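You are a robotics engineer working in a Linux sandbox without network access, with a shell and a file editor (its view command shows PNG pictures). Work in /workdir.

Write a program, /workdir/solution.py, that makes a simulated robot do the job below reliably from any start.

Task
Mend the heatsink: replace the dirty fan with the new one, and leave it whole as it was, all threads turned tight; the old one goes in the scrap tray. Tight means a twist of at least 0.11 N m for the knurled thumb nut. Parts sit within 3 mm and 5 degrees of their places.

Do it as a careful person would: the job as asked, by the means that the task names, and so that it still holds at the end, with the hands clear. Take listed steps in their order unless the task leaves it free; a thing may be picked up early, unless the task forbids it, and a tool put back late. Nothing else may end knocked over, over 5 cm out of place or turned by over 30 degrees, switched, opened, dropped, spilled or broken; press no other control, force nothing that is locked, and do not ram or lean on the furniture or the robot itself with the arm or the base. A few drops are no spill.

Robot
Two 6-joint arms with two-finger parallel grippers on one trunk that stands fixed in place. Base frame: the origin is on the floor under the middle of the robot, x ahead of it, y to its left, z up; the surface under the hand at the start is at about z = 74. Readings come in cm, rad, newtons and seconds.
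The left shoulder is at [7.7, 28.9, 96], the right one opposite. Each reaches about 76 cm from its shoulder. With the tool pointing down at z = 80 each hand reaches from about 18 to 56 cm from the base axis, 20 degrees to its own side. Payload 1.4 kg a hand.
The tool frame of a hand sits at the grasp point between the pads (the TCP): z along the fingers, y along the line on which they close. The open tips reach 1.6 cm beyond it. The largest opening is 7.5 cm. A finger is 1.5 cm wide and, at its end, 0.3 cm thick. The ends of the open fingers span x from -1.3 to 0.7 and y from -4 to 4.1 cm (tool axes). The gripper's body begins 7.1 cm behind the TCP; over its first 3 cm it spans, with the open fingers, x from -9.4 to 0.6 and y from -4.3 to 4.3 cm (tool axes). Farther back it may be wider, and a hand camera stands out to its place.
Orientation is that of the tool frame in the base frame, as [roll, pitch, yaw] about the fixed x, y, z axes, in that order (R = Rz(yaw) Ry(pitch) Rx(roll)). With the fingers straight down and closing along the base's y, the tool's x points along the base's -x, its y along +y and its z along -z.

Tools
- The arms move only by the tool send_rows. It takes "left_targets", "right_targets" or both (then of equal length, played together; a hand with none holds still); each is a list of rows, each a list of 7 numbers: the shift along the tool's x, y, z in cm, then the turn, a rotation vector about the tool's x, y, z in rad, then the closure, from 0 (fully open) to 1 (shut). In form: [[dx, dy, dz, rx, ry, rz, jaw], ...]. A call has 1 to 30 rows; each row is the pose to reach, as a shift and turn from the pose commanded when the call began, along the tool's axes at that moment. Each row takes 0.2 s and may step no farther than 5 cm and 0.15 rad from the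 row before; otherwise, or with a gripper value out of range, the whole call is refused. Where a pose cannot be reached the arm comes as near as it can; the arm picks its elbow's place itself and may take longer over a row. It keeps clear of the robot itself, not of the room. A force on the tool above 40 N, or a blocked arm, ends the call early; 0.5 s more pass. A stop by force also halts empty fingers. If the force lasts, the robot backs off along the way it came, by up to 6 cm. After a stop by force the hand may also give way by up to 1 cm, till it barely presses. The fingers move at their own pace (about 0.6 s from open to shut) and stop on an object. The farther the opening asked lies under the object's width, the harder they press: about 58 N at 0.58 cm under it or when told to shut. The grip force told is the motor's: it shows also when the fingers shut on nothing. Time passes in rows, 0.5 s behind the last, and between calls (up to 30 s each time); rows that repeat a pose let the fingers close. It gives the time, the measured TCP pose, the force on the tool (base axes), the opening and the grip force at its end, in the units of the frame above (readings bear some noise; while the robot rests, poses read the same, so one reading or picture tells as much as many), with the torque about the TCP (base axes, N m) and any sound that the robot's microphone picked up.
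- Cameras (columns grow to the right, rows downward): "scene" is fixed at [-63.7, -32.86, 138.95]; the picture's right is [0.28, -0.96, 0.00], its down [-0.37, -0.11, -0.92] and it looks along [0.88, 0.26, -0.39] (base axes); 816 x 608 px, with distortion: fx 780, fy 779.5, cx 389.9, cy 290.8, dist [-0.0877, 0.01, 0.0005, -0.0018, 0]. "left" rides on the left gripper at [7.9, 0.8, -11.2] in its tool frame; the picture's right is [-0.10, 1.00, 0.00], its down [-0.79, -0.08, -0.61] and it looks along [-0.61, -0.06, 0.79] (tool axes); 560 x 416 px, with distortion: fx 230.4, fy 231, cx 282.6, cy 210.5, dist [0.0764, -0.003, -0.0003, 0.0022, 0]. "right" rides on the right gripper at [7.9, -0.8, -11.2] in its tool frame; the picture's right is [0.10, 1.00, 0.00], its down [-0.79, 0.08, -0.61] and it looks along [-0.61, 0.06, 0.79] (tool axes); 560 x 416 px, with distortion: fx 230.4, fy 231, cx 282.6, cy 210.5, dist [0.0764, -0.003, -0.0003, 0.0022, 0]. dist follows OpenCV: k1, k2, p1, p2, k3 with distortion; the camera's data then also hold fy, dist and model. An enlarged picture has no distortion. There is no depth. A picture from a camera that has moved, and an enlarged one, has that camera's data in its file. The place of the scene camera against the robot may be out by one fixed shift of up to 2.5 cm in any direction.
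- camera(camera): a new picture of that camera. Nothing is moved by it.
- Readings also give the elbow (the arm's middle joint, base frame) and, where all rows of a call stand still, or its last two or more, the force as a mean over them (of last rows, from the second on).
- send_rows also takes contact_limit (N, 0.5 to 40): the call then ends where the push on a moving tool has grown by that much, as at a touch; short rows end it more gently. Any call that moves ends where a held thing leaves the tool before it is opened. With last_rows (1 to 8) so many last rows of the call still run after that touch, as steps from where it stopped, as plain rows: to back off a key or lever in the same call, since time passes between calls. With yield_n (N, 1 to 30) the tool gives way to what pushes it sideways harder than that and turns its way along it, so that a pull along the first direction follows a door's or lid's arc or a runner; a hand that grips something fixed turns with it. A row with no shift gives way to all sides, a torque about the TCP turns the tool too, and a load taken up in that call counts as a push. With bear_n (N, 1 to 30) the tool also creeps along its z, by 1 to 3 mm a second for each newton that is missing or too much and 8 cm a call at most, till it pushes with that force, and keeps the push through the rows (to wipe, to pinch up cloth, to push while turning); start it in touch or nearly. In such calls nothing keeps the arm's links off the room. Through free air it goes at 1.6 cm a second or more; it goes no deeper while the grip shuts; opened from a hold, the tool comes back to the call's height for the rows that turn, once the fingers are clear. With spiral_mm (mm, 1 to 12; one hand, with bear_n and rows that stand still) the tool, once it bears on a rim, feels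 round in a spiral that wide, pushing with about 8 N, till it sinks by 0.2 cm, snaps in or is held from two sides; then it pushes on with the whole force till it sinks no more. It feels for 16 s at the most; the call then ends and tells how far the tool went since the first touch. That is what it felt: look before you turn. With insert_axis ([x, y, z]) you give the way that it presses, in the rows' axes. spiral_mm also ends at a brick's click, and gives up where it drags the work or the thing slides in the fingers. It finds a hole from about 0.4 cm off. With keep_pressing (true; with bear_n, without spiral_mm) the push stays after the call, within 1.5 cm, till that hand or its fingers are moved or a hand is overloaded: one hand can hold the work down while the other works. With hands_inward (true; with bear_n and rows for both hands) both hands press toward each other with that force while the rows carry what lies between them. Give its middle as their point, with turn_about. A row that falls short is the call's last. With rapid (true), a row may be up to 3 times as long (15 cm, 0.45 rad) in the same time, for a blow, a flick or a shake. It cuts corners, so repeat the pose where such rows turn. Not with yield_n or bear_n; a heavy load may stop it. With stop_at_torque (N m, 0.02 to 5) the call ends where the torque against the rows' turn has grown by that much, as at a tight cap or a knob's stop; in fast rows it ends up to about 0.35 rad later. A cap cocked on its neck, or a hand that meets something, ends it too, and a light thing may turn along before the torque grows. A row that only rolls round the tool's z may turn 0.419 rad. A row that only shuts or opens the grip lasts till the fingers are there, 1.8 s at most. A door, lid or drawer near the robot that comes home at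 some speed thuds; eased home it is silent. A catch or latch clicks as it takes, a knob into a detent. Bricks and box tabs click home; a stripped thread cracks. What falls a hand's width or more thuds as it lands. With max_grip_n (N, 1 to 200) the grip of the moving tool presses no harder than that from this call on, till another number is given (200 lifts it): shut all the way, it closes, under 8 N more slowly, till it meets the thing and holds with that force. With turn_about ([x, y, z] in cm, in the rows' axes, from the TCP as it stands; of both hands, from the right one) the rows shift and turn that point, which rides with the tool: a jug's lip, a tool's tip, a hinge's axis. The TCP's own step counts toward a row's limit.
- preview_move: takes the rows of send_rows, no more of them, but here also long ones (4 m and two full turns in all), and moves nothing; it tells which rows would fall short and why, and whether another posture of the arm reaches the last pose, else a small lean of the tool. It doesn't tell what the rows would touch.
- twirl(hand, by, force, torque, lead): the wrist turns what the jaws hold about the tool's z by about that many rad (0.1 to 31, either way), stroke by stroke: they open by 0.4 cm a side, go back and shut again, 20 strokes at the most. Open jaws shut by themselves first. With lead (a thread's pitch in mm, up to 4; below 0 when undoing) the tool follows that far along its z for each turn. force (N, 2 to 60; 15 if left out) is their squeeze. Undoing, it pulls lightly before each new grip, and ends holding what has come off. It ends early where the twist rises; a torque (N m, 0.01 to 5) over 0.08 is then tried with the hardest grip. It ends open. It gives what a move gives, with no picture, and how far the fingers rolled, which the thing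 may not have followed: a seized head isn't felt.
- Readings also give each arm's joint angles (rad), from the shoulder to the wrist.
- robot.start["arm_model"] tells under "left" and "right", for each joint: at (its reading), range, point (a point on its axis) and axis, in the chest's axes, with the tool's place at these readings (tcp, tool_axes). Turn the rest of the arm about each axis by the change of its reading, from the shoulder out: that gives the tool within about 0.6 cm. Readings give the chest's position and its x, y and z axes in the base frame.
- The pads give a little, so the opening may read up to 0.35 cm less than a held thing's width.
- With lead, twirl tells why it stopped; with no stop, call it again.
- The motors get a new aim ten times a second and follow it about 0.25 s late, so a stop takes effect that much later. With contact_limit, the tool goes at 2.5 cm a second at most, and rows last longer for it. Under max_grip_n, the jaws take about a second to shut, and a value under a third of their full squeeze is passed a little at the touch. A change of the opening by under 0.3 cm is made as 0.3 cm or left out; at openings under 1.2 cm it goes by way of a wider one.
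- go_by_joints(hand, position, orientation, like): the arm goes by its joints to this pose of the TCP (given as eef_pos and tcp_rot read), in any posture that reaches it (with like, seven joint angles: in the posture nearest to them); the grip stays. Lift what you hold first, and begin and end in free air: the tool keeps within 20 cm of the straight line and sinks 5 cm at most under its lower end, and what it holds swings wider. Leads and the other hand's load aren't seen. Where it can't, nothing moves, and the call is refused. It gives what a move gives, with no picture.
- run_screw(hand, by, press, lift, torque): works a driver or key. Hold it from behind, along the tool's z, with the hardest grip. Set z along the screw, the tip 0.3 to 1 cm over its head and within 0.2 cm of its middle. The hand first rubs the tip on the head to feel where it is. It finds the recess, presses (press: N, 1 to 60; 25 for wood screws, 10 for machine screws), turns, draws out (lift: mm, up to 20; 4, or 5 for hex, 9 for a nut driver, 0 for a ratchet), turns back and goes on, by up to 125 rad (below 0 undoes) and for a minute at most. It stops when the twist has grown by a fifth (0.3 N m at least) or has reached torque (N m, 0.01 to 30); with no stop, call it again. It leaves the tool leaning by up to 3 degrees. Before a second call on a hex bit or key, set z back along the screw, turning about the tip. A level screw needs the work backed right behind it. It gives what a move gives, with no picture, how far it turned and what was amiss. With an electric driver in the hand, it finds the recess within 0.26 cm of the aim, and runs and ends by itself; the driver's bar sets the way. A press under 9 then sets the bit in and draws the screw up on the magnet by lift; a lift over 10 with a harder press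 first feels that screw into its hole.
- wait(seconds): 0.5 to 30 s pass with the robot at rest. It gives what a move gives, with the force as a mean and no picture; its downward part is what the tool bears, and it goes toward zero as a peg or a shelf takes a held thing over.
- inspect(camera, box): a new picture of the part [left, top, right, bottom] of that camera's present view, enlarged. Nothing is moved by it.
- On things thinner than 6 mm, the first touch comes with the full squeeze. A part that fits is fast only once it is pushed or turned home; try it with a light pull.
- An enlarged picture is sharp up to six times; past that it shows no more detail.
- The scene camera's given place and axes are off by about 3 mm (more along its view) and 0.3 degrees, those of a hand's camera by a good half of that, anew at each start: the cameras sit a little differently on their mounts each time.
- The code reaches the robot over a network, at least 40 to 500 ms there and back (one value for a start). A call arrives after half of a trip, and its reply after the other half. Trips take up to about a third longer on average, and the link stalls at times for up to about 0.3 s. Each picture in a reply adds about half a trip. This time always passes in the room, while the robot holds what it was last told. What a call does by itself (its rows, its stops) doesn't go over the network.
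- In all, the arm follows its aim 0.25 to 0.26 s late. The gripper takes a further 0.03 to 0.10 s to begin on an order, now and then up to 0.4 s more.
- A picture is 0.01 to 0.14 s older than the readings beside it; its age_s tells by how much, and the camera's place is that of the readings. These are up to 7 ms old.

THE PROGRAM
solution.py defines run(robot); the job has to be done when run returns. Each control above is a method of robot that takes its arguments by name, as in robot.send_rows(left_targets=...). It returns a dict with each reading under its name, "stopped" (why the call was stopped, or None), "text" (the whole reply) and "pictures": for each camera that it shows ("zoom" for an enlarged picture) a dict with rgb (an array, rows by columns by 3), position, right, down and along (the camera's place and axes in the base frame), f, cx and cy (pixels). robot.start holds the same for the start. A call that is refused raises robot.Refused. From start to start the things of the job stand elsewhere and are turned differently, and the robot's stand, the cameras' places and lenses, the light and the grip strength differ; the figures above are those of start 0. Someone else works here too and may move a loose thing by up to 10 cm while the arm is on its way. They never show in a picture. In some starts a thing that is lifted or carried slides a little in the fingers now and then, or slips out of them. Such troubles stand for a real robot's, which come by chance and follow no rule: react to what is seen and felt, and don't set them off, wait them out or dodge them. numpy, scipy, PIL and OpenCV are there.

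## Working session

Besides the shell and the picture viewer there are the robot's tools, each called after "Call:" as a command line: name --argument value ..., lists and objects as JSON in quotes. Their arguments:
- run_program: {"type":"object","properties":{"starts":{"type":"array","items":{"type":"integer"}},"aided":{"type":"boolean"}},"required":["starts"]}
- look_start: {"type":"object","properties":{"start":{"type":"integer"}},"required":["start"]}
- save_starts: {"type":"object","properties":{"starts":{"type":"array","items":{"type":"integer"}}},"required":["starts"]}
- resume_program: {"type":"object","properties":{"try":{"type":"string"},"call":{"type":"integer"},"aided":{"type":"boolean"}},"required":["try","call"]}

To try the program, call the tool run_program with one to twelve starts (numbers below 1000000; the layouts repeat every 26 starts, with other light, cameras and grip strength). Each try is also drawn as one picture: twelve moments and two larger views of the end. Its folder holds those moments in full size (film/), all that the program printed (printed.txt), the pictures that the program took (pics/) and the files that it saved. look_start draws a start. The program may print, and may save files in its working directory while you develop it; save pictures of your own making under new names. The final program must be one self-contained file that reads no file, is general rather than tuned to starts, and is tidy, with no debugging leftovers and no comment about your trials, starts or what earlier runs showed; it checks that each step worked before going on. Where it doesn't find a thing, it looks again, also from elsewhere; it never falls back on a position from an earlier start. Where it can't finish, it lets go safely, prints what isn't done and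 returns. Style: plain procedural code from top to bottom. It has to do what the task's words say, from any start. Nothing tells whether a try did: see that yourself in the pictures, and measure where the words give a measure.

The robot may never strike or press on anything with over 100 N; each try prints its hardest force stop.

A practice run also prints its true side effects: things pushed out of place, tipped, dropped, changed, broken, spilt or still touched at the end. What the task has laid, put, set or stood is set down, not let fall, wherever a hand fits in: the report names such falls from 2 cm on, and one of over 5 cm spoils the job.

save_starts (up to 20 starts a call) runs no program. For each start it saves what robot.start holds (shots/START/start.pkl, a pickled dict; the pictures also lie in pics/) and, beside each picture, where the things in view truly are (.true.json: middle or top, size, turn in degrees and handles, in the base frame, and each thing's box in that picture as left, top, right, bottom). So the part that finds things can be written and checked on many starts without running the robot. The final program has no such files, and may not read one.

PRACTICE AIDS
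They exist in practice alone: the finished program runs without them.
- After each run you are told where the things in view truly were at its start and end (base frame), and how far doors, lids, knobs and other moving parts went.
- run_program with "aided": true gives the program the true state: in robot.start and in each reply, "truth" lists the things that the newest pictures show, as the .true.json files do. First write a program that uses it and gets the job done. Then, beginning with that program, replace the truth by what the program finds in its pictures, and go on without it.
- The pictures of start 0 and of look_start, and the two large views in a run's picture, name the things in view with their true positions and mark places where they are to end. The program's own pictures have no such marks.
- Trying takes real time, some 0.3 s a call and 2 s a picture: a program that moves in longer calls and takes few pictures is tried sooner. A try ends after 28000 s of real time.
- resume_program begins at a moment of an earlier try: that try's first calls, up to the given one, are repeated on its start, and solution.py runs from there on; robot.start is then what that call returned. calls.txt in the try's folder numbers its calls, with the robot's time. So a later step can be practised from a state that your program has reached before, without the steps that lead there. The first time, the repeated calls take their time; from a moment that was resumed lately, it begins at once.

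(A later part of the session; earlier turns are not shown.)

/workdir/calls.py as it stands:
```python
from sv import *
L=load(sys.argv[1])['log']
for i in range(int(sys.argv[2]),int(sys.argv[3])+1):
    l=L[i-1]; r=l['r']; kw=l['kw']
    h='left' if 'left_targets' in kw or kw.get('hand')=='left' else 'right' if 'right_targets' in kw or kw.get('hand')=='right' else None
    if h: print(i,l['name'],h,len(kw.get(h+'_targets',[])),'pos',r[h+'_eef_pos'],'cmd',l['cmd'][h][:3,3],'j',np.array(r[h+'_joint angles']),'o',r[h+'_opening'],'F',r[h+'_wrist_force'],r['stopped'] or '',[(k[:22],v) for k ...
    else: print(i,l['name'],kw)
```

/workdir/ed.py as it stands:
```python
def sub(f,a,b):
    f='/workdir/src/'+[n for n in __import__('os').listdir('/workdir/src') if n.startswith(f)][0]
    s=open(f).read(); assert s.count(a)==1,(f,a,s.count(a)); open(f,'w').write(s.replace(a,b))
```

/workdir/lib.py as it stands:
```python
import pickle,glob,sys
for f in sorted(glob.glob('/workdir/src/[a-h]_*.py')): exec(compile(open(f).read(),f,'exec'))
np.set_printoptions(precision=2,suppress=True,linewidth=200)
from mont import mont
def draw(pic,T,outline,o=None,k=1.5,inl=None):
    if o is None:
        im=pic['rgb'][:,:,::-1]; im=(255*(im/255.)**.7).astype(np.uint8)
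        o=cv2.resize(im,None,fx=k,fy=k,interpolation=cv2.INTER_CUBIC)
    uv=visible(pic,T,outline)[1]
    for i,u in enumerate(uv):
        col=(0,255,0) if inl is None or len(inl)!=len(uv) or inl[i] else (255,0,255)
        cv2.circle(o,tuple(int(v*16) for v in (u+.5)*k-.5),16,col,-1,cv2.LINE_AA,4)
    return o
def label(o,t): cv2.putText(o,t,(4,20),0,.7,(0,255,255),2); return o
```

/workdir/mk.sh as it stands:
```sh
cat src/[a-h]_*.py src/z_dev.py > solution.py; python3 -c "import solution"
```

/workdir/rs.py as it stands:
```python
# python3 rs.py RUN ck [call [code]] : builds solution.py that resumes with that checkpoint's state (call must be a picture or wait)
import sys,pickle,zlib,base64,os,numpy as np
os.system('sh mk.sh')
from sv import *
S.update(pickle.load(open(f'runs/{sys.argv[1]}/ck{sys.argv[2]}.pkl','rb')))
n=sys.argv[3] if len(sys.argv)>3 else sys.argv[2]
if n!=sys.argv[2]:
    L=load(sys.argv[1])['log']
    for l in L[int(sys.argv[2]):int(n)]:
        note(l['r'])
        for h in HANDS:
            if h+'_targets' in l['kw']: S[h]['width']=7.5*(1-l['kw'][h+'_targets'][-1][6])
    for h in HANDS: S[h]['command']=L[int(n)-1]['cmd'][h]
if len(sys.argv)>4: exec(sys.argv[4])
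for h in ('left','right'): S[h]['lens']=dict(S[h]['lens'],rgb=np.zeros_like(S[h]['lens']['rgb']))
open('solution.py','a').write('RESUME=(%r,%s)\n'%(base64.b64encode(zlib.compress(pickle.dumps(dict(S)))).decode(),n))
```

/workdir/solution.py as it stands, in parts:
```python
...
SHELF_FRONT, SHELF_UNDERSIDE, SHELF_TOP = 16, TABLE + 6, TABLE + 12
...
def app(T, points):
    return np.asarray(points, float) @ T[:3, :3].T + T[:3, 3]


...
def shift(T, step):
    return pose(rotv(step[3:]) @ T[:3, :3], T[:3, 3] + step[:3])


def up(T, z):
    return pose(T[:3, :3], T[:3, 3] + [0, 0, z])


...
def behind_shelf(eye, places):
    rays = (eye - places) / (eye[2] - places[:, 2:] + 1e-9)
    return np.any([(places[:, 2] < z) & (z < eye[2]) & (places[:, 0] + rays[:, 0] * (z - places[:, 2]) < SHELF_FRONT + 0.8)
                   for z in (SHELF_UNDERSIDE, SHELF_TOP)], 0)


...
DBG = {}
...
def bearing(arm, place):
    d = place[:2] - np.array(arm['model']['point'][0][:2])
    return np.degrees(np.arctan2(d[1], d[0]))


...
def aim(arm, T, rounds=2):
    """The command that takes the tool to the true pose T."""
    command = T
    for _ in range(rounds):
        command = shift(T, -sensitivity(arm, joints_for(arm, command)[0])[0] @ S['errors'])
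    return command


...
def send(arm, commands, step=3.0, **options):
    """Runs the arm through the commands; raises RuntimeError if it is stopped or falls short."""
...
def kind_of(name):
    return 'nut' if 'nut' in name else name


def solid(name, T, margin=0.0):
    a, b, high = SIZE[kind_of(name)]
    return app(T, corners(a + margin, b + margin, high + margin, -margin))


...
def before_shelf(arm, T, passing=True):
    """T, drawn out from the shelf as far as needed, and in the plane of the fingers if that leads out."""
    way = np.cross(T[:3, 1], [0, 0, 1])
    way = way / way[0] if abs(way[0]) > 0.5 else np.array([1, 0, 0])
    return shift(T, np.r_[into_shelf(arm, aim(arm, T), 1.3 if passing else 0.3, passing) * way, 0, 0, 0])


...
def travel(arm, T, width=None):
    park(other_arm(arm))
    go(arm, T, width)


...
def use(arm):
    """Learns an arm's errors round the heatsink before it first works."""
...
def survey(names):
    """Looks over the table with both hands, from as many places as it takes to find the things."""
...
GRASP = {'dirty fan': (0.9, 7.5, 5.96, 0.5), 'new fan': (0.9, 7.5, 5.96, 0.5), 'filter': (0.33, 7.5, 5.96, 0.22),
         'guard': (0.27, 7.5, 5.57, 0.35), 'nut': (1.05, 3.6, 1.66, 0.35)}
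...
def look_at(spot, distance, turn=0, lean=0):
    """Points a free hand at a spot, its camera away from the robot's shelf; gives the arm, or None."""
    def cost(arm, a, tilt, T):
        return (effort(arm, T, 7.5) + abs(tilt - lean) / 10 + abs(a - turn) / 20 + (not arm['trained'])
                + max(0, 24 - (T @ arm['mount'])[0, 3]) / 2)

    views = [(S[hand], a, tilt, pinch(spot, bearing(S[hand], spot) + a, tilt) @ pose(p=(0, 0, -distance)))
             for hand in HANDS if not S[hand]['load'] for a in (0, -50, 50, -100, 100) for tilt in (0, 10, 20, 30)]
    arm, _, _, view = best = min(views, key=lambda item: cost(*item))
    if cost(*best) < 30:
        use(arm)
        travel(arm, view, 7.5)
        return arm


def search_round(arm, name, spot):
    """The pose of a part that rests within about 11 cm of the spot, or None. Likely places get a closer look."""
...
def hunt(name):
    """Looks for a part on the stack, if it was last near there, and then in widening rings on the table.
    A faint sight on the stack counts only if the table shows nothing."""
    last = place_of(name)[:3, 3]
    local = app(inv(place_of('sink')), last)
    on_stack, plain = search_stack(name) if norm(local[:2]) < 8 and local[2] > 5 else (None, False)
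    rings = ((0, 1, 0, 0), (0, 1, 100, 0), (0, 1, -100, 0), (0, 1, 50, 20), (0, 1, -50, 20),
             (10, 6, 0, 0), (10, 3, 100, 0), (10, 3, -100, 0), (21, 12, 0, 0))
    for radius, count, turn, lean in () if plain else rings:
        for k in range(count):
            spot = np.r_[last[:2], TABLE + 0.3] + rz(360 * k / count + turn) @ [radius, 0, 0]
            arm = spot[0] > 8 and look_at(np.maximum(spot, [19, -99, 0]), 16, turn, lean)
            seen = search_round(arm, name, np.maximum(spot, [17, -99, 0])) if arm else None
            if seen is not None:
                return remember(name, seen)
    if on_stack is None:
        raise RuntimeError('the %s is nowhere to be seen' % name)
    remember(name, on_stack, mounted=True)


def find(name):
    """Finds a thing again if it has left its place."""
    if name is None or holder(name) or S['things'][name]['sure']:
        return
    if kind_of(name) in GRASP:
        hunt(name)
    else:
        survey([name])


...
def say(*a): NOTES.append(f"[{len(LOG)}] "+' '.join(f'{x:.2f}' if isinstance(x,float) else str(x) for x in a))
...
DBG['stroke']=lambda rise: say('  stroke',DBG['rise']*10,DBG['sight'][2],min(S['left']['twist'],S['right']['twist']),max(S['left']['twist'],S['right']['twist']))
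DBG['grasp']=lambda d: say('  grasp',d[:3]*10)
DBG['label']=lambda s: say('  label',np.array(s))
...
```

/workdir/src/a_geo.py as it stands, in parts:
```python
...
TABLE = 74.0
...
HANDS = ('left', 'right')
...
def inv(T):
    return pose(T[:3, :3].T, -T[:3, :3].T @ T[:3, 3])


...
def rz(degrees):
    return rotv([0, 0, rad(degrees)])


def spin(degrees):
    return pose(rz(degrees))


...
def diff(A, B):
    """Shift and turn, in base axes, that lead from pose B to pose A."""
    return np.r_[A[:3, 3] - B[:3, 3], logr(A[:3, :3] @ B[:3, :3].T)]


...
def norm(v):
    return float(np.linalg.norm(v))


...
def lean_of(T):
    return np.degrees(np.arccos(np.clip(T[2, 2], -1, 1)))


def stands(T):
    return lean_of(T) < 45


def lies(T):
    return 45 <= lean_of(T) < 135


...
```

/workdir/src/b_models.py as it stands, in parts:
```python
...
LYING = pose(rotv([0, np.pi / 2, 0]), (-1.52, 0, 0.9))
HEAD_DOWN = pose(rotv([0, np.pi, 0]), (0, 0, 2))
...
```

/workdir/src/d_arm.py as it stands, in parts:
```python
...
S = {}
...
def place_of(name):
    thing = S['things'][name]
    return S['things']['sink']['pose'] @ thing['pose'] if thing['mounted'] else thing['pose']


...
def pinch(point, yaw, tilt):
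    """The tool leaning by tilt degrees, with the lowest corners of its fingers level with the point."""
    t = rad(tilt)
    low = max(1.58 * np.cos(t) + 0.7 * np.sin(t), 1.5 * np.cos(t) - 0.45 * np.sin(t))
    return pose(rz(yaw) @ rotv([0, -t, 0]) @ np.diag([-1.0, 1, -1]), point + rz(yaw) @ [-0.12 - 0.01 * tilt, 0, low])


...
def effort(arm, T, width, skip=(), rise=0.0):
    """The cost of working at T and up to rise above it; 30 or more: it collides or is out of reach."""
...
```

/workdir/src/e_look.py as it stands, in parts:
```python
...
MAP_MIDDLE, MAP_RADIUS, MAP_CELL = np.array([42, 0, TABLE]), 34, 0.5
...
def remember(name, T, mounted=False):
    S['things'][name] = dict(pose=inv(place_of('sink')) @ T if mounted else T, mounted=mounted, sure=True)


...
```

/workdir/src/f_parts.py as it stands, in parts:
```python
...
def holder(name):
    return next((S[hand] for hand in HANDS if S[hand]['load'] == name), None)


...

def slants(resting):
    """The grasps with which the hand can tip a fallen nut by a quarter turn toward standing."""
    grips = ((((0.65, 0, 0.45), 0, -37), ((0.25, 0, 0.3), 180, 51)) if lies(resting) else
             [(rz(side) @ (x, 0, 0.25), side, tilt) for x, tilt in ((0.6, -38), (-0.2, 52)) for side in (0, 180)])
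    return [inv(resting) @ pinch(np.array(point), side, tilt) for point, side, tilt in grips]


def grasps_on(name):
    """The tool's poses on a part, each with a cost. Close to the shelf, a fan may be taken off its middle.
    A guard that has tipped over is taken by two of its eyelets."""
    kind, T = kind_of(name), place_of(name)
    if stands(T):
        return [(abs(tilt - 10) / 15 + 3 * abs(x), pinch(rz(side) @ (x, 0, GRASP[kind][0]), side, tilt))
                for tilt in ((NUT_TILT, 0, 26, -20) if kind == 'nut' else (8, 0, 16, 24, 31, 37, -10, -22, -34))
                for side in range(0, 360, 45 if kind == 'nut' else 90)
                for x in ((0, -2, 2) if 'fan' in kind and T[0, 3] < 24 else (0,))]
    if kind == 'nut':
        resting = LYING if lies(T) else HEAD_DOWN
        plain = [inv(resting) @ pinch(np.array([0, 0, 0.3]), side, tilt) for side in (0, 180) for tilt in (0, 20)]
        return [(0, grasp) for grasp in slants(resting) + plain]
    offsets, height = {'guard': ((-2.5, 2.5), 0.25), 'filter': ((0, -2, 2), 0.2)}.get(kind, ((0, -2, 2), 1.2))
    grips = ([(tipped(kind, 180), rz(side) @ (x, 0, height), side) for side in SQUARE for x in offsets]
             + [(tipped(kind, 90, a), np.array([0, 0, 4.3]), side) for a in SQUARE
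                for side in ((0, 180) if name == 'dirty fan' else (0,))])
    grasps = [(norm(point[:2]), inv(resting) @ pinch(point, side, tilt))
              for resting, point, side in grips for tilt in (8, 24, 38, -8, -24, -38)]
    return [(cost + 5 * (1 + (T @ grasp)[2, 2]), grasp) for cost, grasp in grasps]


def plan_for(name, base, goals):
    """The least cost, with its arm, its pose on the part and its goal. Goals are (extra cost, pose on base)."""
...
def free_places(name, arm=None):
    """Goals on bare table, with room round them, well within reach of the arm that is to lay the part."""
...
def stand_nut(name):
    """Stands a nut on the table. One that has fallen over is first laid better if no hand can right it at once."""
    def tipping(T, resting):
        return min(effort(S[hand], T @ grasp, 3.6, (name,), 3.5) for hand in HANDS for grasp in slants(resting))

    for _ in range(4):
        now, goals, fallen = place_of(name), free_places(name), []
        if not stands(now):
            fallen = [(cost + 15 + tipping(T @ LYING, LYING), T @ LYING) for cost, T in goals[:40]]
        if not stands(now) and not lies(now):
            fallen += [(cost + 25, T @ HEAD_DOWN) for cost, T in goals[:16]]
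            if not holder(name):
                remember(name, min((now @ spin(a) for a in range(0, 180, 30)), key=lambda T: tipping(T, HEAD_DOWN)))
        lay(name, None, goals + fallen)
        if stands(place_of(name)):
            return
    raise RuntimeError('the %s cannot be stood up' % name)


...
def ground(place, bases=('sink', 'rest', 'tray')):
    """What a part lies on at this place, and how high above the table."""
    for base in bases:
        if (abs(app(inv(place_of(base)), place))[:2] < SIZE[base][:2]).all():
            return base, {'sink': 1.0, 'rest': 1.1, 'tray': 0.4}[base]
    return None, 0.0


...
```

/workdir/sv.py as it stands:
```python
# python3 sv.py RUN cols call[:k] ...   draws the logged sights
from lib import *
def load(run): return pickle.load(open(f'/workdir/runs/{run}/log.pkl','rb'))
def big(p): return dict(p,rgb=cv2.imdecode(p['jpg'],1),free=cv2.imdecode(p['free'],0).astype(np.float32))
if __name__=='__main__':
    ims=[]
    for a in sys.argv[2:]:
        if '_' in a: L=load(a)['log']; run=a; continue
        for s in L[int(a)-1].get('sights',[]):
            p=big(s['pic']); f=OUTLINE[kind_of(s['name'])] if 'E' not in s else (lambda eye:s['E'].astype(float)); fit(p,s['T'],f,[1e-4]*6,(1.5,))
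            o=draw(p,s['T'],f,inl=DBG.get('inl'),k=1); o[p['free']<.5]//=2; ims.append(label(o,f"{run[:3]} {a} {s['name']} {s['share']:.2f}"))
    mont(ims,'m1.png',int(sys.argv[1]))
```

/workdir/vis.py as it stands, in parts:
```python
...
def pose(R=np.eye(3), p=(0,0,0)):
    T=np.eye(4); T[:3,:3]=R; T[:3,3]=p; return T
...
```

```bash
cd /workdir && cat ed.py && cat > e6.py <<'E'
from ed import *
sub('f','''    grips = ((((0.65, 0, 0.45), 0, -37), ((0.25, 0, 0.3), 180, 51)) if lies(resting) else
             [(rz(side) @ (x, 0, 0.25), side, tilt) for x, tilt in ((0.6, -38), (-0.2, 52)) for side in (0, 180)])
''','''    grips = ((((0.65, 0, 0.45), 0, -37), ((0.25, 0, 0.3), 180, 51)) if lies(resting) else
             (((0.6, 0, 0.25), 0, -38), ((0.2, 0, 0.25), 180, 52)))
''')
sub('f','''    """Stands a nut on the table. One that has fallen over is first laid better if no hand can right it at once."""
    def tipping(T, resting):
        return min(effort(S[hand], T @ grasp, 3.6, (name,), 3.5) for hand in HANDS for grasp in slants(resting))

    for _ in range(4):
        now, goals, fallen = place_of(name), free_places(name), []
        if not stands(now):
            fallen = [(cost + 15 + tipping(T @ LYING, LYING), T @ LYING) for cost, T in goals[:40]]
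        if not stands(now) and not lies(now):
            fallen += [(cost + 25, T @ HEAD_DOWN) for cost, T in goals[:16]]
            if not holder(name):
                remember(name, min((now @ spin(a) for a in range(0, 180, 30)), key=lambda T: tipping(T, HEAD_DOWN)))
        lay(name, None, goals + fallen)
''','''    """Stands a nut on the table. One that has fallen over is tipped up by quarter turns, and is
    first laid elsewhere or pointed another way if no hand can tip it where it is."""
    def tipping(T):
        return min(8, *(effort(S[hand], T @ grasp, 3.6, (name,), 3.5) for hand in HANDS for grasp in slants(LYING)))

    def plan_from(T):
        remember(name, T)
        return plan_for(name, None, goals)[0]

    for _ in range(5):
        now, places = place_of(name), free_places(name)
        goals = places + [(cost + 12 + tipping(T @ LYING), T @ LYING) for cost, T in places[:80] if not stands(now)]
        if not stands(now) and not lies(now):
            goals += [(cost + 28, T @ HEAD_DOWN) for cost, T in places[:80] if norm(diff(T, now)[:2]) > 3]
            if not holder(name):
                remember(name, min((now @ spin(a) for a in range(0, 360, 30)), key=plan_from))
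        lay(name, None, goals)
''')
E
python3 e6.py && cat > t30.py <<'E'
from sv import *
import time
rng=np.random.default_rng(int(sys.argv[1]))
def lay(name,base,goals):
    p=plan_for(name,base,goals); 
    if p[0]>=100: raise RuntimeError('no plan')
    pick=effort(p[1],place_of(name)@p[2],3.6,(name,ground(place_of(name)[:3,3],('rest','tray'))[0]),3.5); put=effort(p[1],p[3]@p[2],3.6,(name,),3)
    H.append(f"{p[1]['name'][0]}>{int(lean_of(p[3])+.5)}({pick:.0f},{put:.0f})"); remember(name,p[3])
for st in sys.argv[2:]:
    run=f'059_start{st}'
    ck=sorted(int(f.split('ck')[-1][:-4]) for f in glob.glob(f'runs/{run}/ck*.pkl'))[9]
    for k in range(5):
        S.clear(); S.update(pickle.load(open(f'runs/{run}/ck{ck}.pkl','rb'))); name='first nut'
        while 1:
            p=place_of(name)[:3,3]+rz(rng.uniform(0,360))@[rng.uniform(4,10),0,0]; p[2]=TABLE
            i=np.round((p[:2]-MAP_MIDDLE[:2])/MAP_CELL).astype(int)+68
            if (i>=0).all() and (i<137).all() and S['bare'][i[0]-2:i[0]+3,i[1]-2:i[1]+3].all(): break
        rest=[LYING,HEAD_DOWN][k%2]; remember(name,pose(rz(rng.uniform(0,360)),p)@rest); H=[]; t=time.time()
        try: stand_nut(name); r='ok'
        except RuntimeError as e: r=str(e)
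        print(st,p[:2],'lying' if k%2==0 else 'head',' '.join(H),r,int(time.time()-t),flush=True)
E
(python3 t30.py 0 332 333 334 335 > o0.txt & python3 t30.py 1 336 337 339 341 > o1.txt; wait); cat o0.txt o1.txt
```

```text
def sub(f,a,b):
    f='/workdir/src/'+[n for n in __import__('os').listdir('/workdir/src') if n.startswith(f)][0]
    s=open(f).read(); assert s.count(a)==1,(f,a,s.count(a)); open(f,'w').write(s.replace(a,b))Traceback (most recent call last):
  File "/workdir/t30.py", line 19, in <module>
    try: stand_nut(name); r='ok'
         ~~~~~~~~~^^^^^^
  File "/workdir/src/f_parts.py", line 281, in stand_nut
    lay(name, None, goals)
    ~~~^^^^^^^^^^^^^^^^^^^
  File "/workdir/src/f_parts.py", line 139, in lay
    arm, goal = fetch(name, base, goals)
                ~~~~~^^^^^^^^^^^^^^^^^^^
  File "/workdir/src/f_parts.py", line 97, in fetch
    travel(arm, before_shelf(arm, over(planned @ grasp, 3.5)), GRASP[kind][1])
    ~~~~~~^^^^^^^^^^^^^^^^^^^^^^^^^^^^^^^^^^^^^^^^^^^^^^^^^^^^^^^^^^^^^^^^^^^^
  File "/workdir/src/d_arm.py", line 342, in travel
    park(other_arm(arm))
    ~~~~^^^^^^^^^^^^^^^^
  File "/workdir/src/d_arm.py", line 334, in park
    go(arm, home)
    ~~^^^^^^^^^^^
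  File "/workdir/src/d_arm.py", line 312, in go
    send(arm, commands[:1], 1.0)
    ~~~~^^^^^^^^^^^^^^^^^^^^^^^^
  File "/workdir/src/d_arm.py", line 159, in send
    reply = call('send_rows', **{arm['name'] + '_targets': rows}, **options)
  File "/workdir/src/d_arm.py", line 40, in call
    return note(getattr(S['robot'], control)(**arguments))
                        ~^^^^^^^^^
KeyError: 'robot'
Traceback (most recent call last):
  File "/workdir/t30.py", line 19, in <module>
    try: stand_nut(name); r='ok'
         ~~~~~~~~~^^^^^^
  File "/workdir/src/f_parts.py", line 281, in stand_nut
    lay(name, None, goals)
    ~~~^^^^^^^^^^^^^^^^^^^
  File "/workdir/src/f_parts.py", line 139, in lay
    arm, goal = fetch(name, base, goals)
                ~~~~~^^^^^^^^^^^^^^^^^^^
  File "/workdir/src/f_parts.py", line 97, in fetch
    travel(arm, before_shelf(arm, over(planned @ grasp, 3.5)), GRASP[kind][1])
    ~~~~~~^^^^^^^^^^^^^^^^^^^^^^^^^^^^^^^^^^^^^^^^^^^^^^^^^^^^^^^^^^^^^^^^^^^^
  File "/workdir/src/d_arm.py", line 343, in travel
    go(arm, T, width)
    ~~^^^^^^^^^^^^^^^
  File "/workdir/src/d_arm.py", line 312, in go
    send(arm, commands[:1], 1.0)
    ~~~~^^^^^^^^^^^^^^^^^^^^^^^^
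  File "/workdir/src/d_arm.py", line 159, in send
    reply = call('send_rows', **{arm['name'] + '_targets': rows}, **options)
  File "/workdir/src/d_arm.py", line 40, in call
    return note(getattr(S['robot'], control)(**arguments))
                        ~^^^^^^^^^
KeyError: 'robot'
```

```bash
cd /workdir && sed -i 's/^for st in sys.argv\[2:\]:/import lib; lib.lay=lay\nfor st in sys.argv[2:]:/' t30.py && (timeout 560 python3 t30.py 0 332 333 334 335 > o0.txt & timeout 560 python3 t30.py 1 336 337 339 341 > o1.txt; wait); cat o0.txt o1.txt
```

```text
332 [ 32.7  -12.51] lying r>90(1,0) l>0(0,1) ok 15
332 [36.78 -3.19] head r>90(0,1) r>90(1,0) l>0(0,1) ok 50
332 [36.58 -2.58] lying l>0(46,1) ok 2
332 [35.01 -3.41] head l>90(0,2) l>0(1,0) ok 42
332 [37.36 -3.3 ] lying r>90(55,0) l>0(0,1) ok 14
333 [31.78 10.2 ] lying l>0(0,1) ok 4
333 [30.63  8.55] head l>90(1,0) r>90(33,0) l>0(1,0) ok 46
333 [30.08  5.36] lying l>0(1,1) ok 2
333 [41.98 18.54] head l>90(1,0) r>90(33,0) l>0(1,0) ok 34
333 [40.08 17.85] lying l>90(0,1) l>0(1,0) ok 12
334 [30.44  4.37] lying l>0(55,0) ok 2
334 [29.27  2.56] head r>90(0,1) l>0(0,1) ok 45
334 [28.23  3.75] lying r>90(56,1) l>0(0,1) ok 12
334 [24.42  4.06] head r>90(0,1) l>0(0,1) ok 36
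334 [28.39  4.68] lying l>90(4,1) l>0(1,0) ok 12
335 [45.49 -0.82] lying l>90(0,1) r>0(0,1) ok 15
335 [45.87  1.29] head r>90(0,1) r>90(39,0) r>0(0,1) ok 59
335 [45.87 -1.48] lying l>90(0,1) r>0(0,1) ok 14
335 [47.48  1.68] head r>90(0,1) r>90(39,0) r>0(0,1) ok 43
335 [36.92 -7.13] lying r>90(0,0) r>0(0,1) ok 16
336 [44.76  6.59] lying l>0(0,1) ok 5
336 [33.12 -7.82] head r>90(0,1) l>0(1,0) ok 37
336 [42.81  4.55] lying l>90(0,1) l>0(1,0) ok 20
336 [41.98  4.34] head r>90(1,1) l>0(1,0) ok 56
336 [33.79 -2.44] lying l>90(0,1) l>0(1,0) ok 13
337 [37.7   3.09] lying r>90(45,0) l>0(1,0) ok 9
337 [31.19 -3.89] head r>90(1,0) l>0(1,0) ok 35
337 [34.38  6.08] lying l>0(0,1) ok 4
337 [24.93 -4.82] head r>90(52,0) l>0(1,0) ok 34
337 [37.45  5.83] lying r>90(39,0) l>0(1,0) ok 10
339 [39.4  15.75] lying l>0(1,0) ok 3
339 [36.87  4.5 ] head r>180(0,0) r>90(0,1) r>0(1,0) ok 80
339 [37.88  3.62] lying r>0(56,0) ok 3
339 [28.96  7.7 ] head r>90(0,1) r>0(1,0) ok 69
339 [37.43 15.65] lying l>0(0,0) ok 5
341 [36.42  5.68] lying l>0(1,0) ok 8
341 [29.28 -5.51] head r>90(47,1) r>0(1,0) ok 42
341 [29.06 -0.77] lying l>0(0,1) ok 5
341 [30.28 -0.12] head r>90(0,1) r>0(1,1) ok 45
341 [31.62 -2.05] lying r>0(54,0) ok 2
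```

```bash
cd /workdir && cat > e6.py <<'E'
from ed import *
sub('f','''def slants(resting):
    """The grasps with which the hand can tip a fallen nut by a quarter turn toward standing."""
    grips = ((((0.65, 0, 0.45), 0, -37), ((0.25, 0, 0.3), 180, 51)) if lies(resting) else
             (((0.6, 0, 0.25), 0, -38), ((0.2, 0, 0.25), 180, 52)))
    return [inv(resting) @ pinch(np.array(point), side, tilt) for point, side, tilt in grips]
''','''def grasps_on_fallen_nut(resting):
    """The two slanted grasps with which a hand can tip the nut a quarter turn toward standing and,
    at a higher cost, those with which it can only carry it."""
    grips = ([(0, (0.65, 0, 0.45), 0, -37), (0, (0.25, 0, 0.3), 180, 51)] if lies(resting) else
             [(0, (0.6, 0, 0.25), 0, -38), (0, (0.2, 0, 0.25), 180, 52)])
    grips += [(7 + abs(tilt) / 30, (0, 0, 0.3), side, tilt) for side in (0, 180) for tilt in (0, 22, -22)]
    return [(cost, inv(resting) @ pinch(np.array(point), side, tilt)) for cost, point, side, tilt in grips]
''')
sub('f','''        resting = LYING if lies(T) else HEAD_DOWN
        plain = [inv(resting) @ pinch(np.array([0, 0, 0.3]), side, tilt) for side in (0, 180) for tilt in (0, 20)]
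        return [(0, grasp) for grasp in slants(resting) + plain]
''','''        return grasps_on_fallen_nut(LYING if lies(T) else HEAD_DOWN)
''')
sub('f','''    def tipping(T):
        return min(8, *(effort(S[hand], T @ grasp, 3.6, (name,), 3.5) for hand in HANDS for grasp in slants(LYING)))
''','''    def next_grasp(T):
        best = 100
        for cost, grasp in grasps_on_fallen_nut(LYING):
            if cost < best:
                best = min(best, *(cost + effort(S[hand], T @ grasp, 3.6, (name,), 3.5) for hand in HANDS))
        return best
''')
sub('f','''        goals = places + [(cost + 12 + tipping(T @ LYING), T @ LYING) for cost, T in places[:80] if not stands(now)]
''','''        goals = places + [(cost + 10 + next_grasp(T @ LYING), T @ LYING) for cost, T in places[:80] if not stands(now)]
''')
sub('f','''(cost + 28, T @ HEAD_DOWN)''','''(cost + 20, T @ HEAD_DOWN)''')
E
python3 e6.py && sed -i "s/if (i>=0).all() and/if norm((p-place_of('second nut')[:3,3])[:2])>4 and (i>=0).all() and/" t30.py && (timeout 560 python3 t30.py 0 332 333 334 335 > o0.txt & timeout 560 python3 t30.py 1 336 337 339 341 > o1.txt; wait); cat o0.txt o1.txt
```

```text
332 [ 32.7  -12.51] lying r>90(1,0) l>0(0,1) ok 16
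332 [32.53 -4.53] head r>90(0,1) l>0(1,0) ok 20
332 [ 27.94 -11.58] lying r>0(2,1) ok 5
332 [ 25.95 -10.95] head r>90(0,1) l>0(1,0) ok 26
332 [35.14 -4.8 ] lying l>0(1,0) ok 5
333 [30.08  5.36] lying l>0(1,1) ok 5
333 [41.98 18.54] head l>90(1,0) r>90(0,0) l>0(1,0) ok 27
333 [40.08 17.85] lying l>90(0,1) l>0(1,0) ok 11
333 [34.49  7.75] head r>90(1,0) l>90(0,1) l>0(1,0) ok 29
333 [29.09  6.47] lying r>90(0,0) l>0(0,1) ok 17
334 [25.94  3.2 ] lying l>0(3,1) ok 4
334 [25.62  2.54] head r>90(0,1) l>0(0,1) ok 30
334 [30.63 -5.9 ] lying l>90(48,0) l>0(0,1) ok 13
334 [31.01 -4.82] head r>90(3,1) l>0(0,1) ok 25
334 [27.14  0.54] lying r>90(0,1) l>0(0,1) ok 13
335 [45.83 -0.81] lying r>0(1,0) ok 8
335 [45.9  -1.97] head r>90(0,1) r>90(1,2) r>0(0,1) ok 32
335 [45.35  2.76] lying r>90(1,0) r>0(0,1) ok 21
335 [43.93 -2.75] head r>90(1,0) l>90(1,1) r>0(0,1) ok 41
335 [44.18  1.53] lying r>0(0,1) ok 7
336 [44.76  6.59] lying l>0(0,1) ok 5
336 [33.12 -7.82] head r>90(0,1) l>0(1,0) ok 21
336 [42.81  4.55] lying l>90(0,1) l>0(1,0) ok 17
336 [41.98  4.34] head r>90(1,1) l>0(1,0) ok 27
336 [33.79 -2.44] lying l>90(0,1) l>0(1,0) ok 10
337 [37.7   3.09] lying r>90(45,0) l>0(1,0) ok 11
337 [31.19 -3.89] head r>90(1,0) l>0(1,0) ok 20
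337 [34.38  6.08] lying l>0(0,1) ok 4
337 [38.86  3.85] head l>90(36,1) l>0(1,0) ok 15
337 [37.45  5.83] lying r>90(39,0) l>0(1,0) ok 10
339 [39.4  15.75] lying l>0(1,0) ok 4
339 [28.96  7.7 ] head r>90(0,1) r>0(1,0) ok 49
339 [37.43 15.65] lying l>0(0,0) ok 4
339 [36.28 13.02] head r>90(0,1) r>0(1,0) ok 24
339 [37.98 13.99] lying l>90(0,1) r>0(0,1) ok 11
341 [40.48  7.35] lying l>90(41,1) l>0(1,0) ok 15
341 [37.08  7.74] head r>90(0,1) r>0(1,1) ok 22
341 [38.19  5.09] lying l>0(0,1) ok 5
341 [41.73  7.88] head r>90(1,1) r>0(1,1) ok 20
341 [38.72  6.92] lying l>90(0,1) l>0(1,0) ok 14
```

```bash
cd /workdir && cat > e6.py <<'E'
from ed import *
sub('f','''    """Points a free hand at a spot, its camera away from the robot's shelf; gives the arm, or None."""
    def cost(arm, a, tilt, T):
        return (effort(arm, T, 7.5) + abs(tilt - lean) / 10 + abs(a - turn) / 20 + (not arm['trained'])
                + max(0, 24 - (T @ arm['mount'])[0, 3]) / 2)

    views = [(S[hand], a, tilt, pinch(spot, bearing(S[hand], spot) + a, tilt) @ pose(p=(0, 0, -distance)))
             for hand in HANDS if not S[hand]['load'] for a in (0, -50, 50, -100, 100) for tilt in (0, 10, 20, 30)]
''','''    """Points a free hand at a spot so that the robot's shelf hides little of it; gives the arm, or None."""
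    def cost(arm, a, tilt, T):
        eye = (T @ arm['mount'])[:3, 3]
        return (effort(arm, T, 7.5) + abs(tilt - lean) / 10 + abs(a - turn) / 20 + (not arm['trained'])
                + max(0, 24 - eye[0]) / 2 + 3 * behind_shelf(eye, spot + np.outer(range(6), (-1, 0, 0)) + (0, 0, 2)).sum())

    views = [(S[hand], a, tilt, pinch(spot, bearing(S[hand], spot) + a, tilt) @ pose(p=(0, 0, -distance)))
             for hand in HANDS if not S[hand]['load'] for a in (0, -50, 50, -100, 100) for tilt in range(0, 51, 10)]
''')
sub('f','''            arm = spot[0] > 8 and look_at(np.maximum(spot, [19, -99, 0]), 16, turn, lean)
            seen = search_round(arm, name, np.maximum(spot, [17, -99, 0])) if arm else None
''','''            spot[0] = max(spot[0], SHELF_FRONT - 2)
            arm = look_at(spot, 16, turn, lean)
            seen = search_round(arm, name, spot) if arm else None
''')
sub('f','''def find(name):
    """Finds a thing again if it has left its place."""
    if name is None or holder(name) or S['things'][name]['sure']:
        return
    if kind_of(name) in GRASP:
        hunt(name)
    else:
        survey([name])
''','''def draw_out(name):
    """Drags a part a little way out from under the shelf, with the tips of the shut fingers on its top."""
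    def cost(arm, T):
        return (effort(arm, T, 0, (name,)) + effort(arm, shift(T, pull), 0, (name,)) + (not arm['trained'])
                + 10 * max(0, app(T, (0.7, 0, 1.5))[0] - top[0] - 1) + 3 * abs(T[0, 2]))

    box, pull = solid(name, place_of(name)), np.array([5, 0, 0, 0, 0, 0.0])
    top = np.r_[box.mean(0)[:2], box[:, 2].max()]
    touches = [(S[hand], before_shelf(S[hand], pinch(top, 0, -tilt), False)) for hand in HANDS for tilt in (20, 30, 38, 44)]
    arm, touch = min(touches, key=lambda item: cost(*item))
    DBG['drag'](arm, touch, top, cost(arm, touch))
    if cost(arm, touch) >= 100:
        raise RuntimeError('the %s lies out of reach under the shelf' % name)
    use(arm)
    travel(arm, before_shelf(arm, up(touch, 2)), 0)
    S['things'][name]['sure'] = False
    send(arm, [aim(arm, T) for T in (up(touch, 1), up(touch, -0.7), shift(up(touch, -0.7), pull), shift(up(touch, 2), pull))], 0.3)
    S['things'][name]['pose'] = shift(place_of(name), pull)


def find(name):
    """Finds a thing again if it has left its place, and gets it out if it has gone under the shelf."""
    if name is None or holder(name):
        return
    for _ in range(5):
        if not S['things'][name]['sure']:
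            hunt(name) if kind_of(name) in GRASP else survey([name])
        if 'fan' not in name or place_of(name)[0, 3] > SHELF_FRONT + 3.5:
            return
        draw_out(name)
    raise RuntimeError('the %s does not come out from under the shelf' % name)
''')
sub('z','''DBG['grasp']=''','''DBG['drag']=lambda arm,T,top,c: say('  drag',arm['name'],T[:3,3],int(180-lean_of(T)),'top',top,float(c))
DBG['grasp']=''')
E
python3 e6.py && python3 rs.py 059_start338 301 310 "S['things']['new fan']['sure']=False" && cat stop.txt >> solution.py && python3 -c "import solution"; python3 calls.py 059_start338 306 313
```

```text
306 send_rows left 4 pos [21.64, -8.63, 87.61] cmd [21.4  -8.82 84.78] j [ 1.16  0.46  0.    1.67  0.74  1.29 -0.91] o 7.45 F [2.2, -4.4, -2.1]  
307 send_rows left 30 pos [27.97, 34.12, 101.2] cmd [21.6  -8.77 87.99] j [-0.13 -0.1   0.    1.78  1.37  1.58 -0.24] o 7.45 F [-3.7, -0.7, -2.9]  
308 send_rows left 5 pos [28.31, 37.15, 101.72] cmd [ 27.98  34.36 101.12] j [-0.26 -0.03  0.    1.7   1.41  1.58 -0.23] o 7.45 F [0.2, -0.2, -0.8]  
309 send_rows right 27 pos [18.6, -8.86, 80.08] cmd [ 28.36 -36.98 101.66] j [0.76 0.51 0.   2.08 0.81 1.33 0.68] o 7.49 F [-0.7, 0.3, 0.3]  
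310 inspect {'camera': 'right', 'box': [207, 126, 370, 282]}
311 wait {'seconds': 0.5}
312 send_rows right 6 pos [18.6, -8.84, 82.61] cmd [18.57 -8.64 79.89] j [0.76 0.45 0.   2.05 0.91 1.33 0.68] o 7.49 F [1.3, -0.6, -0.7]  
313 send_rows right 1 pos [18.66, -8.95, 83.23] cmd [18.57 -8.64 82.89] j [0.76 0.43 0.   2.04 0.93 1.33 0.68] o 7.49 F [1.3, 1.6, -2.1]  
```

Call:
resume_program --try "059_start338" --call 310

```text
start 338: the program ran to its end; ended at 926 s after 116 calls; force stops 0; side effects: none; picture: runs/060_start338/film.png
truly, at the start (base frame, cm): new fan middle [20.5, -9.7, 75.2], turned -87.0 degrees; dust filter middle [38.2, -1.4, 82.6], turned -135.0 degrees; wire guard middle [38.2, -1.4, 83.4], turned -135.0 degrees; knurled thumb nut middle [38.2, 2.1, 84.1], turned -135.0 degrees; knurled thumb nut middle [38.2, -4.9, 84.1], turned -135.0 degrees; dirty fan middle [38.2, -1.4, 81.0], turned -135.0 degrees; cool scrap top [49.9, 13.1, 74.4], turned -135.0 degrees; copper heatsink middle [38.2, -1.4, 78.9], turned -135.0 degrees; ribbed parts rest middle [33.6, -19.4, 74.6], turned -135.0 degrees; brown parts box lid flap middle [20.5, -24.0, 74.1], turned to 0.0 degrees (shut 90.0, open 0.0); scrap tray middle [49.9, 13.1, 75.7], turned -135.0 degrees; brown parts box lid middle [14.0, -30.6, 74.1], turned to 0.0 degrees (shut 90.0, open 0.0); brown parts box right lid wing middle [21.7, -37.9, 74.1], turned to 0.0 degrees (shut 90.0, open 0.0); leaflet middle [58.7, -33.9, 87.3], turned -141.0 degrees
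truly, at the end (base frame, cm): new fan middle [13.8, -11.7, 75.2], turned -85.0 degrees; dust filter middle [36.6, -22.4, 75.5], turned -135.0 degrees; wire guard middle [30.8, -16.5, 75.4], turned -135.0 degrees; knurled thumb nut middle [48.2, -14.2, 75.0], turned 150.0 degrees; knurled thumb nut middle [31.0, 6.2, 75.0], turned -165.0 degrees; dirty fan middle [49.5, 13.4, 75.6], turned -135.0 degrees; cool scrap top [49.9, 13.1, 74.4], turned -135.0 degrees; brown parts box lid flap middle [20.5, -24.0, 74.1], turned to 0.0 degrees (shut 90.0, open 0.0); brown parts box left lid wing middle [6.7, -22.8, 74.1], turned to 0.0 degrees (shut 90.0, open 0.0); ribbed parts rest middle [33.6, -19.4, 74.6], turned -135.0 degrees; brown parts box lid middle [14.0, -30.6, 74.1], turned to 0.0 degrees (shut 90.0, open 0.0); copper heatsink middle [38.2, -1.4, 78.9], turned -135.0 degrees; brown parts box right lid wing middle [21.7, -37.9, 74.1], turned to 0.0 degrees (shut 90.0, open 0.0); brown parts box back wall middle [7.1, -37.4, 74.1], turned to -0.0 degrees (shut 90.0, open 0.0); brown parts box middle [-0.1, -44.7, 74.1], turned -45.0 degrees; scrap tray middle [49.9, 13.1, 75.7], turned -135.0 degrees
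truly, parts that move: brown parts box lid flap turns from 90 (shut) to 0 (open) degrees: 0 at the start, 0 to 0 on the way, 0 at the end; brown parts box lid turns from 90 (shut) to 0 (open) degrees: 0 at the start, 0 to 0 on the way, 0 at the end; brown parts box right lid wing turns from 90 (shut) to 0 (open) degrees: 0 at the start, 0 to 0 on the way, 0 at the end; door turns from 0 (shut) to 100 (open) degrees: 0 at the start, 0 to 0 on the way, 0 at the end; brown parts box left lid wing turns from 90 (shut) to 0 (open) degrees: 0 at the start, 0 to 0 on the way, 0 at the end; brown parts box right back ear turns from 90 (shut) to 0 (open) degrees: 0 at the start, 0 to 0 on the way, 0 at the end; brown parts box back wall turns from 90 (shut) to 0 (open) degrees: -0 at the start, -0 to -0 on the way, -0 at the end; brown parts box right side turns from 90 (shut) to 0 (open) degrees: 0 at the start, 0 to 0 on the way, 0 at the end
Trying again: right hand out of reach, approached as far as the arm can
Trying again: right hand out of reach, approached as far as the arm can
Trying again: right hand out of reach, approached as far as the arm can
Trying again: right hand out of reach, approached as far as the arm can
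Trying again: right hand out of reach, approached as far as the arm can
Trying again: right hand out of reach, approached as far as the arm can
Trying again: right hand out of reach, approached as far as the arm can
Trying again: right hand out of reach, approached as far as the arm can
Trying again: right hand out of reach, approached as far as the arm can
Giving up: right hand out of reach, approached as far as the arm can. Not done: mount the new fan, mount the filter, mount the guard, tighten the first nut, tighten the second nut.
Trying again: right hand out of reach, approached as far as the arm can
Trying again: right hand out of reach, approached as far as the arm can
Trying again: right hand out of reach, approached as far as the arm can
Trying again: right hand out of reach, approached as far as the arm can
Trying again: right hand out of reach, approached as far as the arm can
Trying again: right hand out of reach, approached as far as the arm can
Trying again: right hand out of reach, approached as far as the arm can
Trying again: right hand out of reach, approached as far as the arm can
Trying again: right hand out of reach, approached as far as the arm can
The left hand could not withdraw: right hand out of reach, approached as far as the arm can.
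Trying again: right hand out of reach, approached as far as the arm can
Trying again: right hand out of reach, approached as far as the arm can
Trying again: right hand out of reach, approached as far as the arm can
Trying again: right hand out of reach, approached as far as the arm can
Trying again: right hand out of reach, approached as far as the arm can
Trying again: right hand out of reach, approached as far as the arm can
Trying again: right hand out of reach, approached as far as the arm can
Trying again: right hand out of reach, approached as far as the arm can
Trying again: right hand out of reach, approached as far as the arm can
The right hand could not withdraw: right hand out of reach, approached as far as the arm can.
```

```bash
cd /workdir && head -12 runs/060_start338/notes.txt | cut -c1-200; python3 calls.py 060_start338 311 345; python3 - <<'E'
import pickle
L=pickle.load(open('/workdir/runs/060_start338/log.pkl','rb'))['log']
n=0
for i,l in enumerate(L):
    for k,v in l['r'].items():
        if 'out of reach' in k and n<4: print(i+1,k,v); n+=1
E
```

```text
[310] STEP mount the new fan 801 None
[316]   hunt new fan 0.26 [ 13.   -11.05  77.75] 91
[317]   hunt new fan 0.28 [ 15.61 -11.6   75.56] 24
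[323]   hunt new fan 0.00 [ 13.45 -11.62  74.  ] 0
[329]   hunt new fan 0.42 [ 11.69 -11.73  75.89] 58
[330]   hunt new fan 0.38 [ 14.06 -11.42  77.37] 117
[336]   hunt new fan 0.35 [ 12.33 -11.65  76.54] 87
[337]   hunt new fan 0.21 [ 15.38 -12.14  77.21] 91
[338]   hunt new fan 0.00 [18.48  1.25 74.  ] 0
[344]   hunt new fan 0.30 [ 12.9  -11.25  77.47] 93
[345]   hunt new fan 0.32 [ 15.68 -11.47  75.58] 24
[351]   hunt new fan 0.24 [ 27.73 -14.6   78.45] 150
311 send_rows right 2 pos [18.52, -8.99, 80.84] cmd [18.57 -8.64 79.89] j [0.76 0.49 0.   2.08 0.84 1.33 0.68] o 7.49 F [-0.6, 0.3, -0.6]  
312 send_rows right 27 pos [28.5, -37.31, 101.67] cmd [18.66 -8.91 80.98] j [-0.25 -0.    0.    1.68  1.43  1.59 -0.24] o 7.49 F [-1.6, 1.6, -0.5]  
313 send_rows left 30 pos [24.37, -4.13, 90.59] cmd [ 28.29  37.29 101.64] j [ 0.97  0.28  0.    1.82  0.74  1.1  -1.07] o 7.45 F [-0.4, 0.9, 0.4]  
314 send_rows left 1 pos [24.37, -4.13, 90.59] cmd [24.33 -4.31 90.47] j [ 0.97  0.28  0.    1.82  0.74  1.1  -1.07] o 7.45 F [-0.6, 1.6, 0.4]  
315 inspect {'camera': 'left', 'box': [155, 0, 391, 202]}
316 inspect {'camera': 'left', 'box': [185, 93, 306, 203]}
317 inspect {'camera': 'left', 'box': [182, 71, 313, 196]}
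318 send_rows left 1 pos [24.35, -3.95, 90.7] cmd [24.33 -4.31 90.47] j [ 0.97  0.28  0.    1.81  0.76  1.1  -1.07] o 7.45 F [0.5, 0.2, -0.6]  
319 send_rows left 30 pos [28.3, 37.26, 101.68] cmd [24.43 -4.09 91.  ] j [-0.26 -0.03  0.    1.7   1.41  1.58 -0.24] o 7.45 F [-1.1, -0.2, -0.6]  
320 send_rows left 1 pos [28.3, 37.26, 101.68] cmd [ 28.29  37.29 101.64] j [-0.26 -0.03  0.    1.7   1.41  1.58 -0.24] o 7.45 F [-1.3, 0.1, -0.3]  
321 send_rows right 24 pos [19.92, -8.87, 92.67] cmd [ 28.49 -37.38 101.65] j [ 1.16 -0.11  0.    2.15  1.06  1.57 -1.57] o 7.49 F [1.0, 1.3, 0.6]  
322 inspect {'camera': 'right', 'box': [141, 0, 380, 218]}
323 inspect {'camera': 'right', 'box': [245, 92, 364, 219]}
324 send_rows right 1 pos [19.92, -8.95, 92.92] cmd [19.93 -8.71 92.55] j [ 1.16 -0.11  0.    2.13  1.07  1.57 -1.57] o 7.49 F [0.5, 0.2, -0.2]  
325 send_rows right 23 pos [28.57, -37.33, 101.54] cmd [19.97 -8.91 93.15] j [-0.26 -0.    0.    1.68  1.42  1.59 -0.25] o 7.49 F [-1.0, -0.1, -1.0]  
326 send_rows left 30 pos [25.68, -7.76, 92.61] cmd [ 28.29  37.29 101.64] j [ 1.07  0.58  0.    1.27  1.28  1.25 -1.73] o 7.45 F [-3.1, 4.2, -1.0]  
327 send_rows left 5 pos [25.61, -10.6, 91.69] cmd [25.6  -7.79 92.44] j [ 1.09  0.73  0.    1.07  1.4   1.25 -1.9 ] o 7.45 F [-2.0, 2.0, 0.1]  
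328 inspect {'camera': 'left', 'box': [158, 5, 414, 198]}
329 inspect {'camera': 'left', 'box': [248, 121, 345, 210]}
330 inspect {'camera': 'left', 'box': [244, 106, 349, 202]}
331 send_rows left 1 pos [25.69, -10.54, 91.88] cmd [ 25.42 -10.68  91.44] j [ 1.09  0.73  0.    1.06  1.41  1.25 -1.9 ] o 7.45 F [-0.2, 1.2, -0.7]  
332 send_rows left 30 pos [28.18, 34.09, 101.34] cmd [ 25.7  -10.55  92.01] j [-0.13 -0.09  0.    1.77  1.38  1.57 -0.29] o 7.45 F [-4.3, -1.7, -3.5]  
333 send_rows left 5 pos [28.23, 37.06, 101.66] cmd [ 28.23  34.2  101.34] j [-0.26 -0.04  0.    1.71  1.4   1.58 -0.23] o 7.45 F [-0.9, 0.1, -1.1]  
334 send_rows right 18 pos [23.67, -20.3, 88.53] cmd [ 28.49 -37.37 101.65] j [ 0.14 -0.18  0.    2.42  1.    0.89 -1.76] o 7.49 F [-0.1, -0.2, 1.0]  
335 inspect {'camera': 'right', 'box': [195, 0, 410, 190]}
336 inspect {'camera': 'right', 'box': [279, 61, 420, 182]}
337 inspect {'camera': 'right', 'box': [266, 38, 415, 176]}
338 inspect {'camera': 'right', 'box': [219, 120, 306, 196]}
339 send_rows right 2 pos [23.66, -20.39, 89.25] cmd [ 23.58 -20.06  88.41] j [ 0.14 -0.18  0.    2.39  1.04  0.89 -1.77] o 7.49 F [0.4, 1.0, -0.6]  
340 send_rows right 18 pos [28.71, -37.4, 101.53] cmd [ 23.69 -20.36  89.42] j [-0.26  0.    0.    1.68  1.42  1.58 -0.26] o 7.49 F [-1.3, -0.2, -1.6]  
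341 send_rows left 30 pos [24.44, -4.17, 90.37] cmd [ 28.28  37.29 101.64] j [ 0.97  0.28  0.    1.83  0.73  1.1  -1.07] o 7.45 F [-0.8, 1.2, 0.0]  
342 send_rows left 1 pos [24.44, -4.17, 90.38] cmd [24.3  -4.32 90.45] j [ 0.97  0.28  0.    1.83  0.73  1.1  -1.07] o 7.45 F [-1.8, 0.8, -0.4]  
343 inspect {'camera': 'left', 'box': [154, 0, 391, 203]}
344 inspect {'camera': 'left', 'box': [184, 94, 305, 203]}
345 inspect {'camera': 'left', 'box': [181, 73, 312, 197]}
367 right hand out of reach, approached as far as the arm can row 7 (row 7: the arm would meet the robot's body; short by 0.3 cm and 0.0 rad)
370 right hand out of reach, approached as far as the arm can row 1 (row 1: the arm would meet the robot's body; short by 0.4 cm and 0.0 rad)
372 right hand out of reach, approached as far as the arm can row 1 (row 1: the arm would meet the robot's body; short by 0.4 cm and 0.0 rad)
374 right hand out of reach, approached as far as the arm can row 1 (row 1: the arm would meet the robot's body; short by 0.5 cm and 0.0 rad)
```

```bash
cd /workdir && python3 calls.py 060_start338 360 376; python3 sv.py 4 060_start338 316 317 323 329 330 336 337 344
```

```text
360 inspect {'camera': 'left', 'box': [264, 73, 414, 218]}
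361 send_rows left 14 pos [22.58, 8.43, 86.31] cmd [24.67 -2.8  92.02] j [ 0.55  0.11  0.    2.31  0.75  0.71 -1.65] o 7.45 F [-0.7, -0.2, -0.2]  
362 inspect {'camera': 'left', 'box': [165, 0, 392, 179]}
363 inspect {'camera': 'left', 'box': [263, 107, 364, 179]}
364 send_rows left 1 pos [22.41, 8.55, 86.75] cmd [22.66  8.33 86.19] j [ 0.55  0.1   0.    2.3   0.78  0.71 -1.65] o 7.45 F [1.0, 1.1, -1.9]  
365 send_rows left 25 pos [28.24, 37.02, 101.55] cmd [22.55  8.4  87.01] j [-0.26 -0.04  0.    1.71  1.4   1.58 -0.23] o 7.45 F [-0.5, -0.2, -0.9]  
366 send_rows right 26 pos [18.59, -10.93, 79.88] cmd [ 28.49 -37.37 101.65] j [0.67 0.58 0.   2.06 0.88 1.27 0.6 ] o 0.0 F [0.0, 0.7, 1.8]  
367 send_rows right 30 pos [17.01, -11.04, 79.19] cmd [ 18.48 -10.92  79.88] j [0.69 0.58 0.   2.12 0.83 1.26 0.63] o 0.0 F [0.9, 0.9, -0.4]  [('right hand out of reac', "row 7 (row 7: the arm would meet the robot's body; short by 0.3 cm and 0.0 rad)")]
368 wait {'seconds': 0.5}
369 send_rows right 1 pos [16.97, -11.05, 79.19] cmd [ 17.01 -11.04  79.19] j [0.69 0.58 0.   2.12 0.83 1.26 0.63] o 2.02 F [0.6, 0.8, -0.4]  
370 send_rows right 6 pos [17.01, -11.02, 79.26] cmd [ 17.01 -11.04  79.19] j [0.69 0.57 0.   2.12 0.83 1.26 0.63] o 2.02 F [0.7, -0.3, -0.6]  [('right hand out of reac', "row 1 (row 1: the arm would meet the robot's body; short by 0.4 cm and 0.0 rad)")]
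371 wait {'seconds': 0.5}
372 send_rows right 6 pos [17.01, -11.02, 79.25] cmd [ 17.01 -11.02  79.26] j [0.69 0.57 0.   2.12 0.83 1.26 0.63] o 2.02 F [-1.0, 0.5, -0.4]  [('right hand out of reac', "row 1 (row 1: the arm would meet the robot's body; short by 0.4 cm and 0.0 rad)")]
373 wait {'seconds': 0.5}
374 send_rows right 6 pos [17.01, -11.02, 79.25] cmd [ 17.01 -11.02  79.25] j [0.69 0.57 0.   2.12 0.83 1.26 0.63] o 2.02 F [1.0, 0.6, 0.1]  [('right hand out of reac', "row 1 (row 1: the arm would meet the robot's body; short by 0.5 cm and 0.0 rad)")]
375 wait {'seconds': 0.5}
376 send_rows right 6 pos [17.01, -11.01, 79.25] cmd [ 17.01 -11.02  79.25] j [0.69 0.57 0.   2.12 0.83 1.26 0.63] o 2.02 F [-0.5, -0.4, -1.4]  [('right hand out of reac', "row 1 (row 1: the arm would meet the robot's body; short by 0.5 cm and 0.0 rad)")]
```

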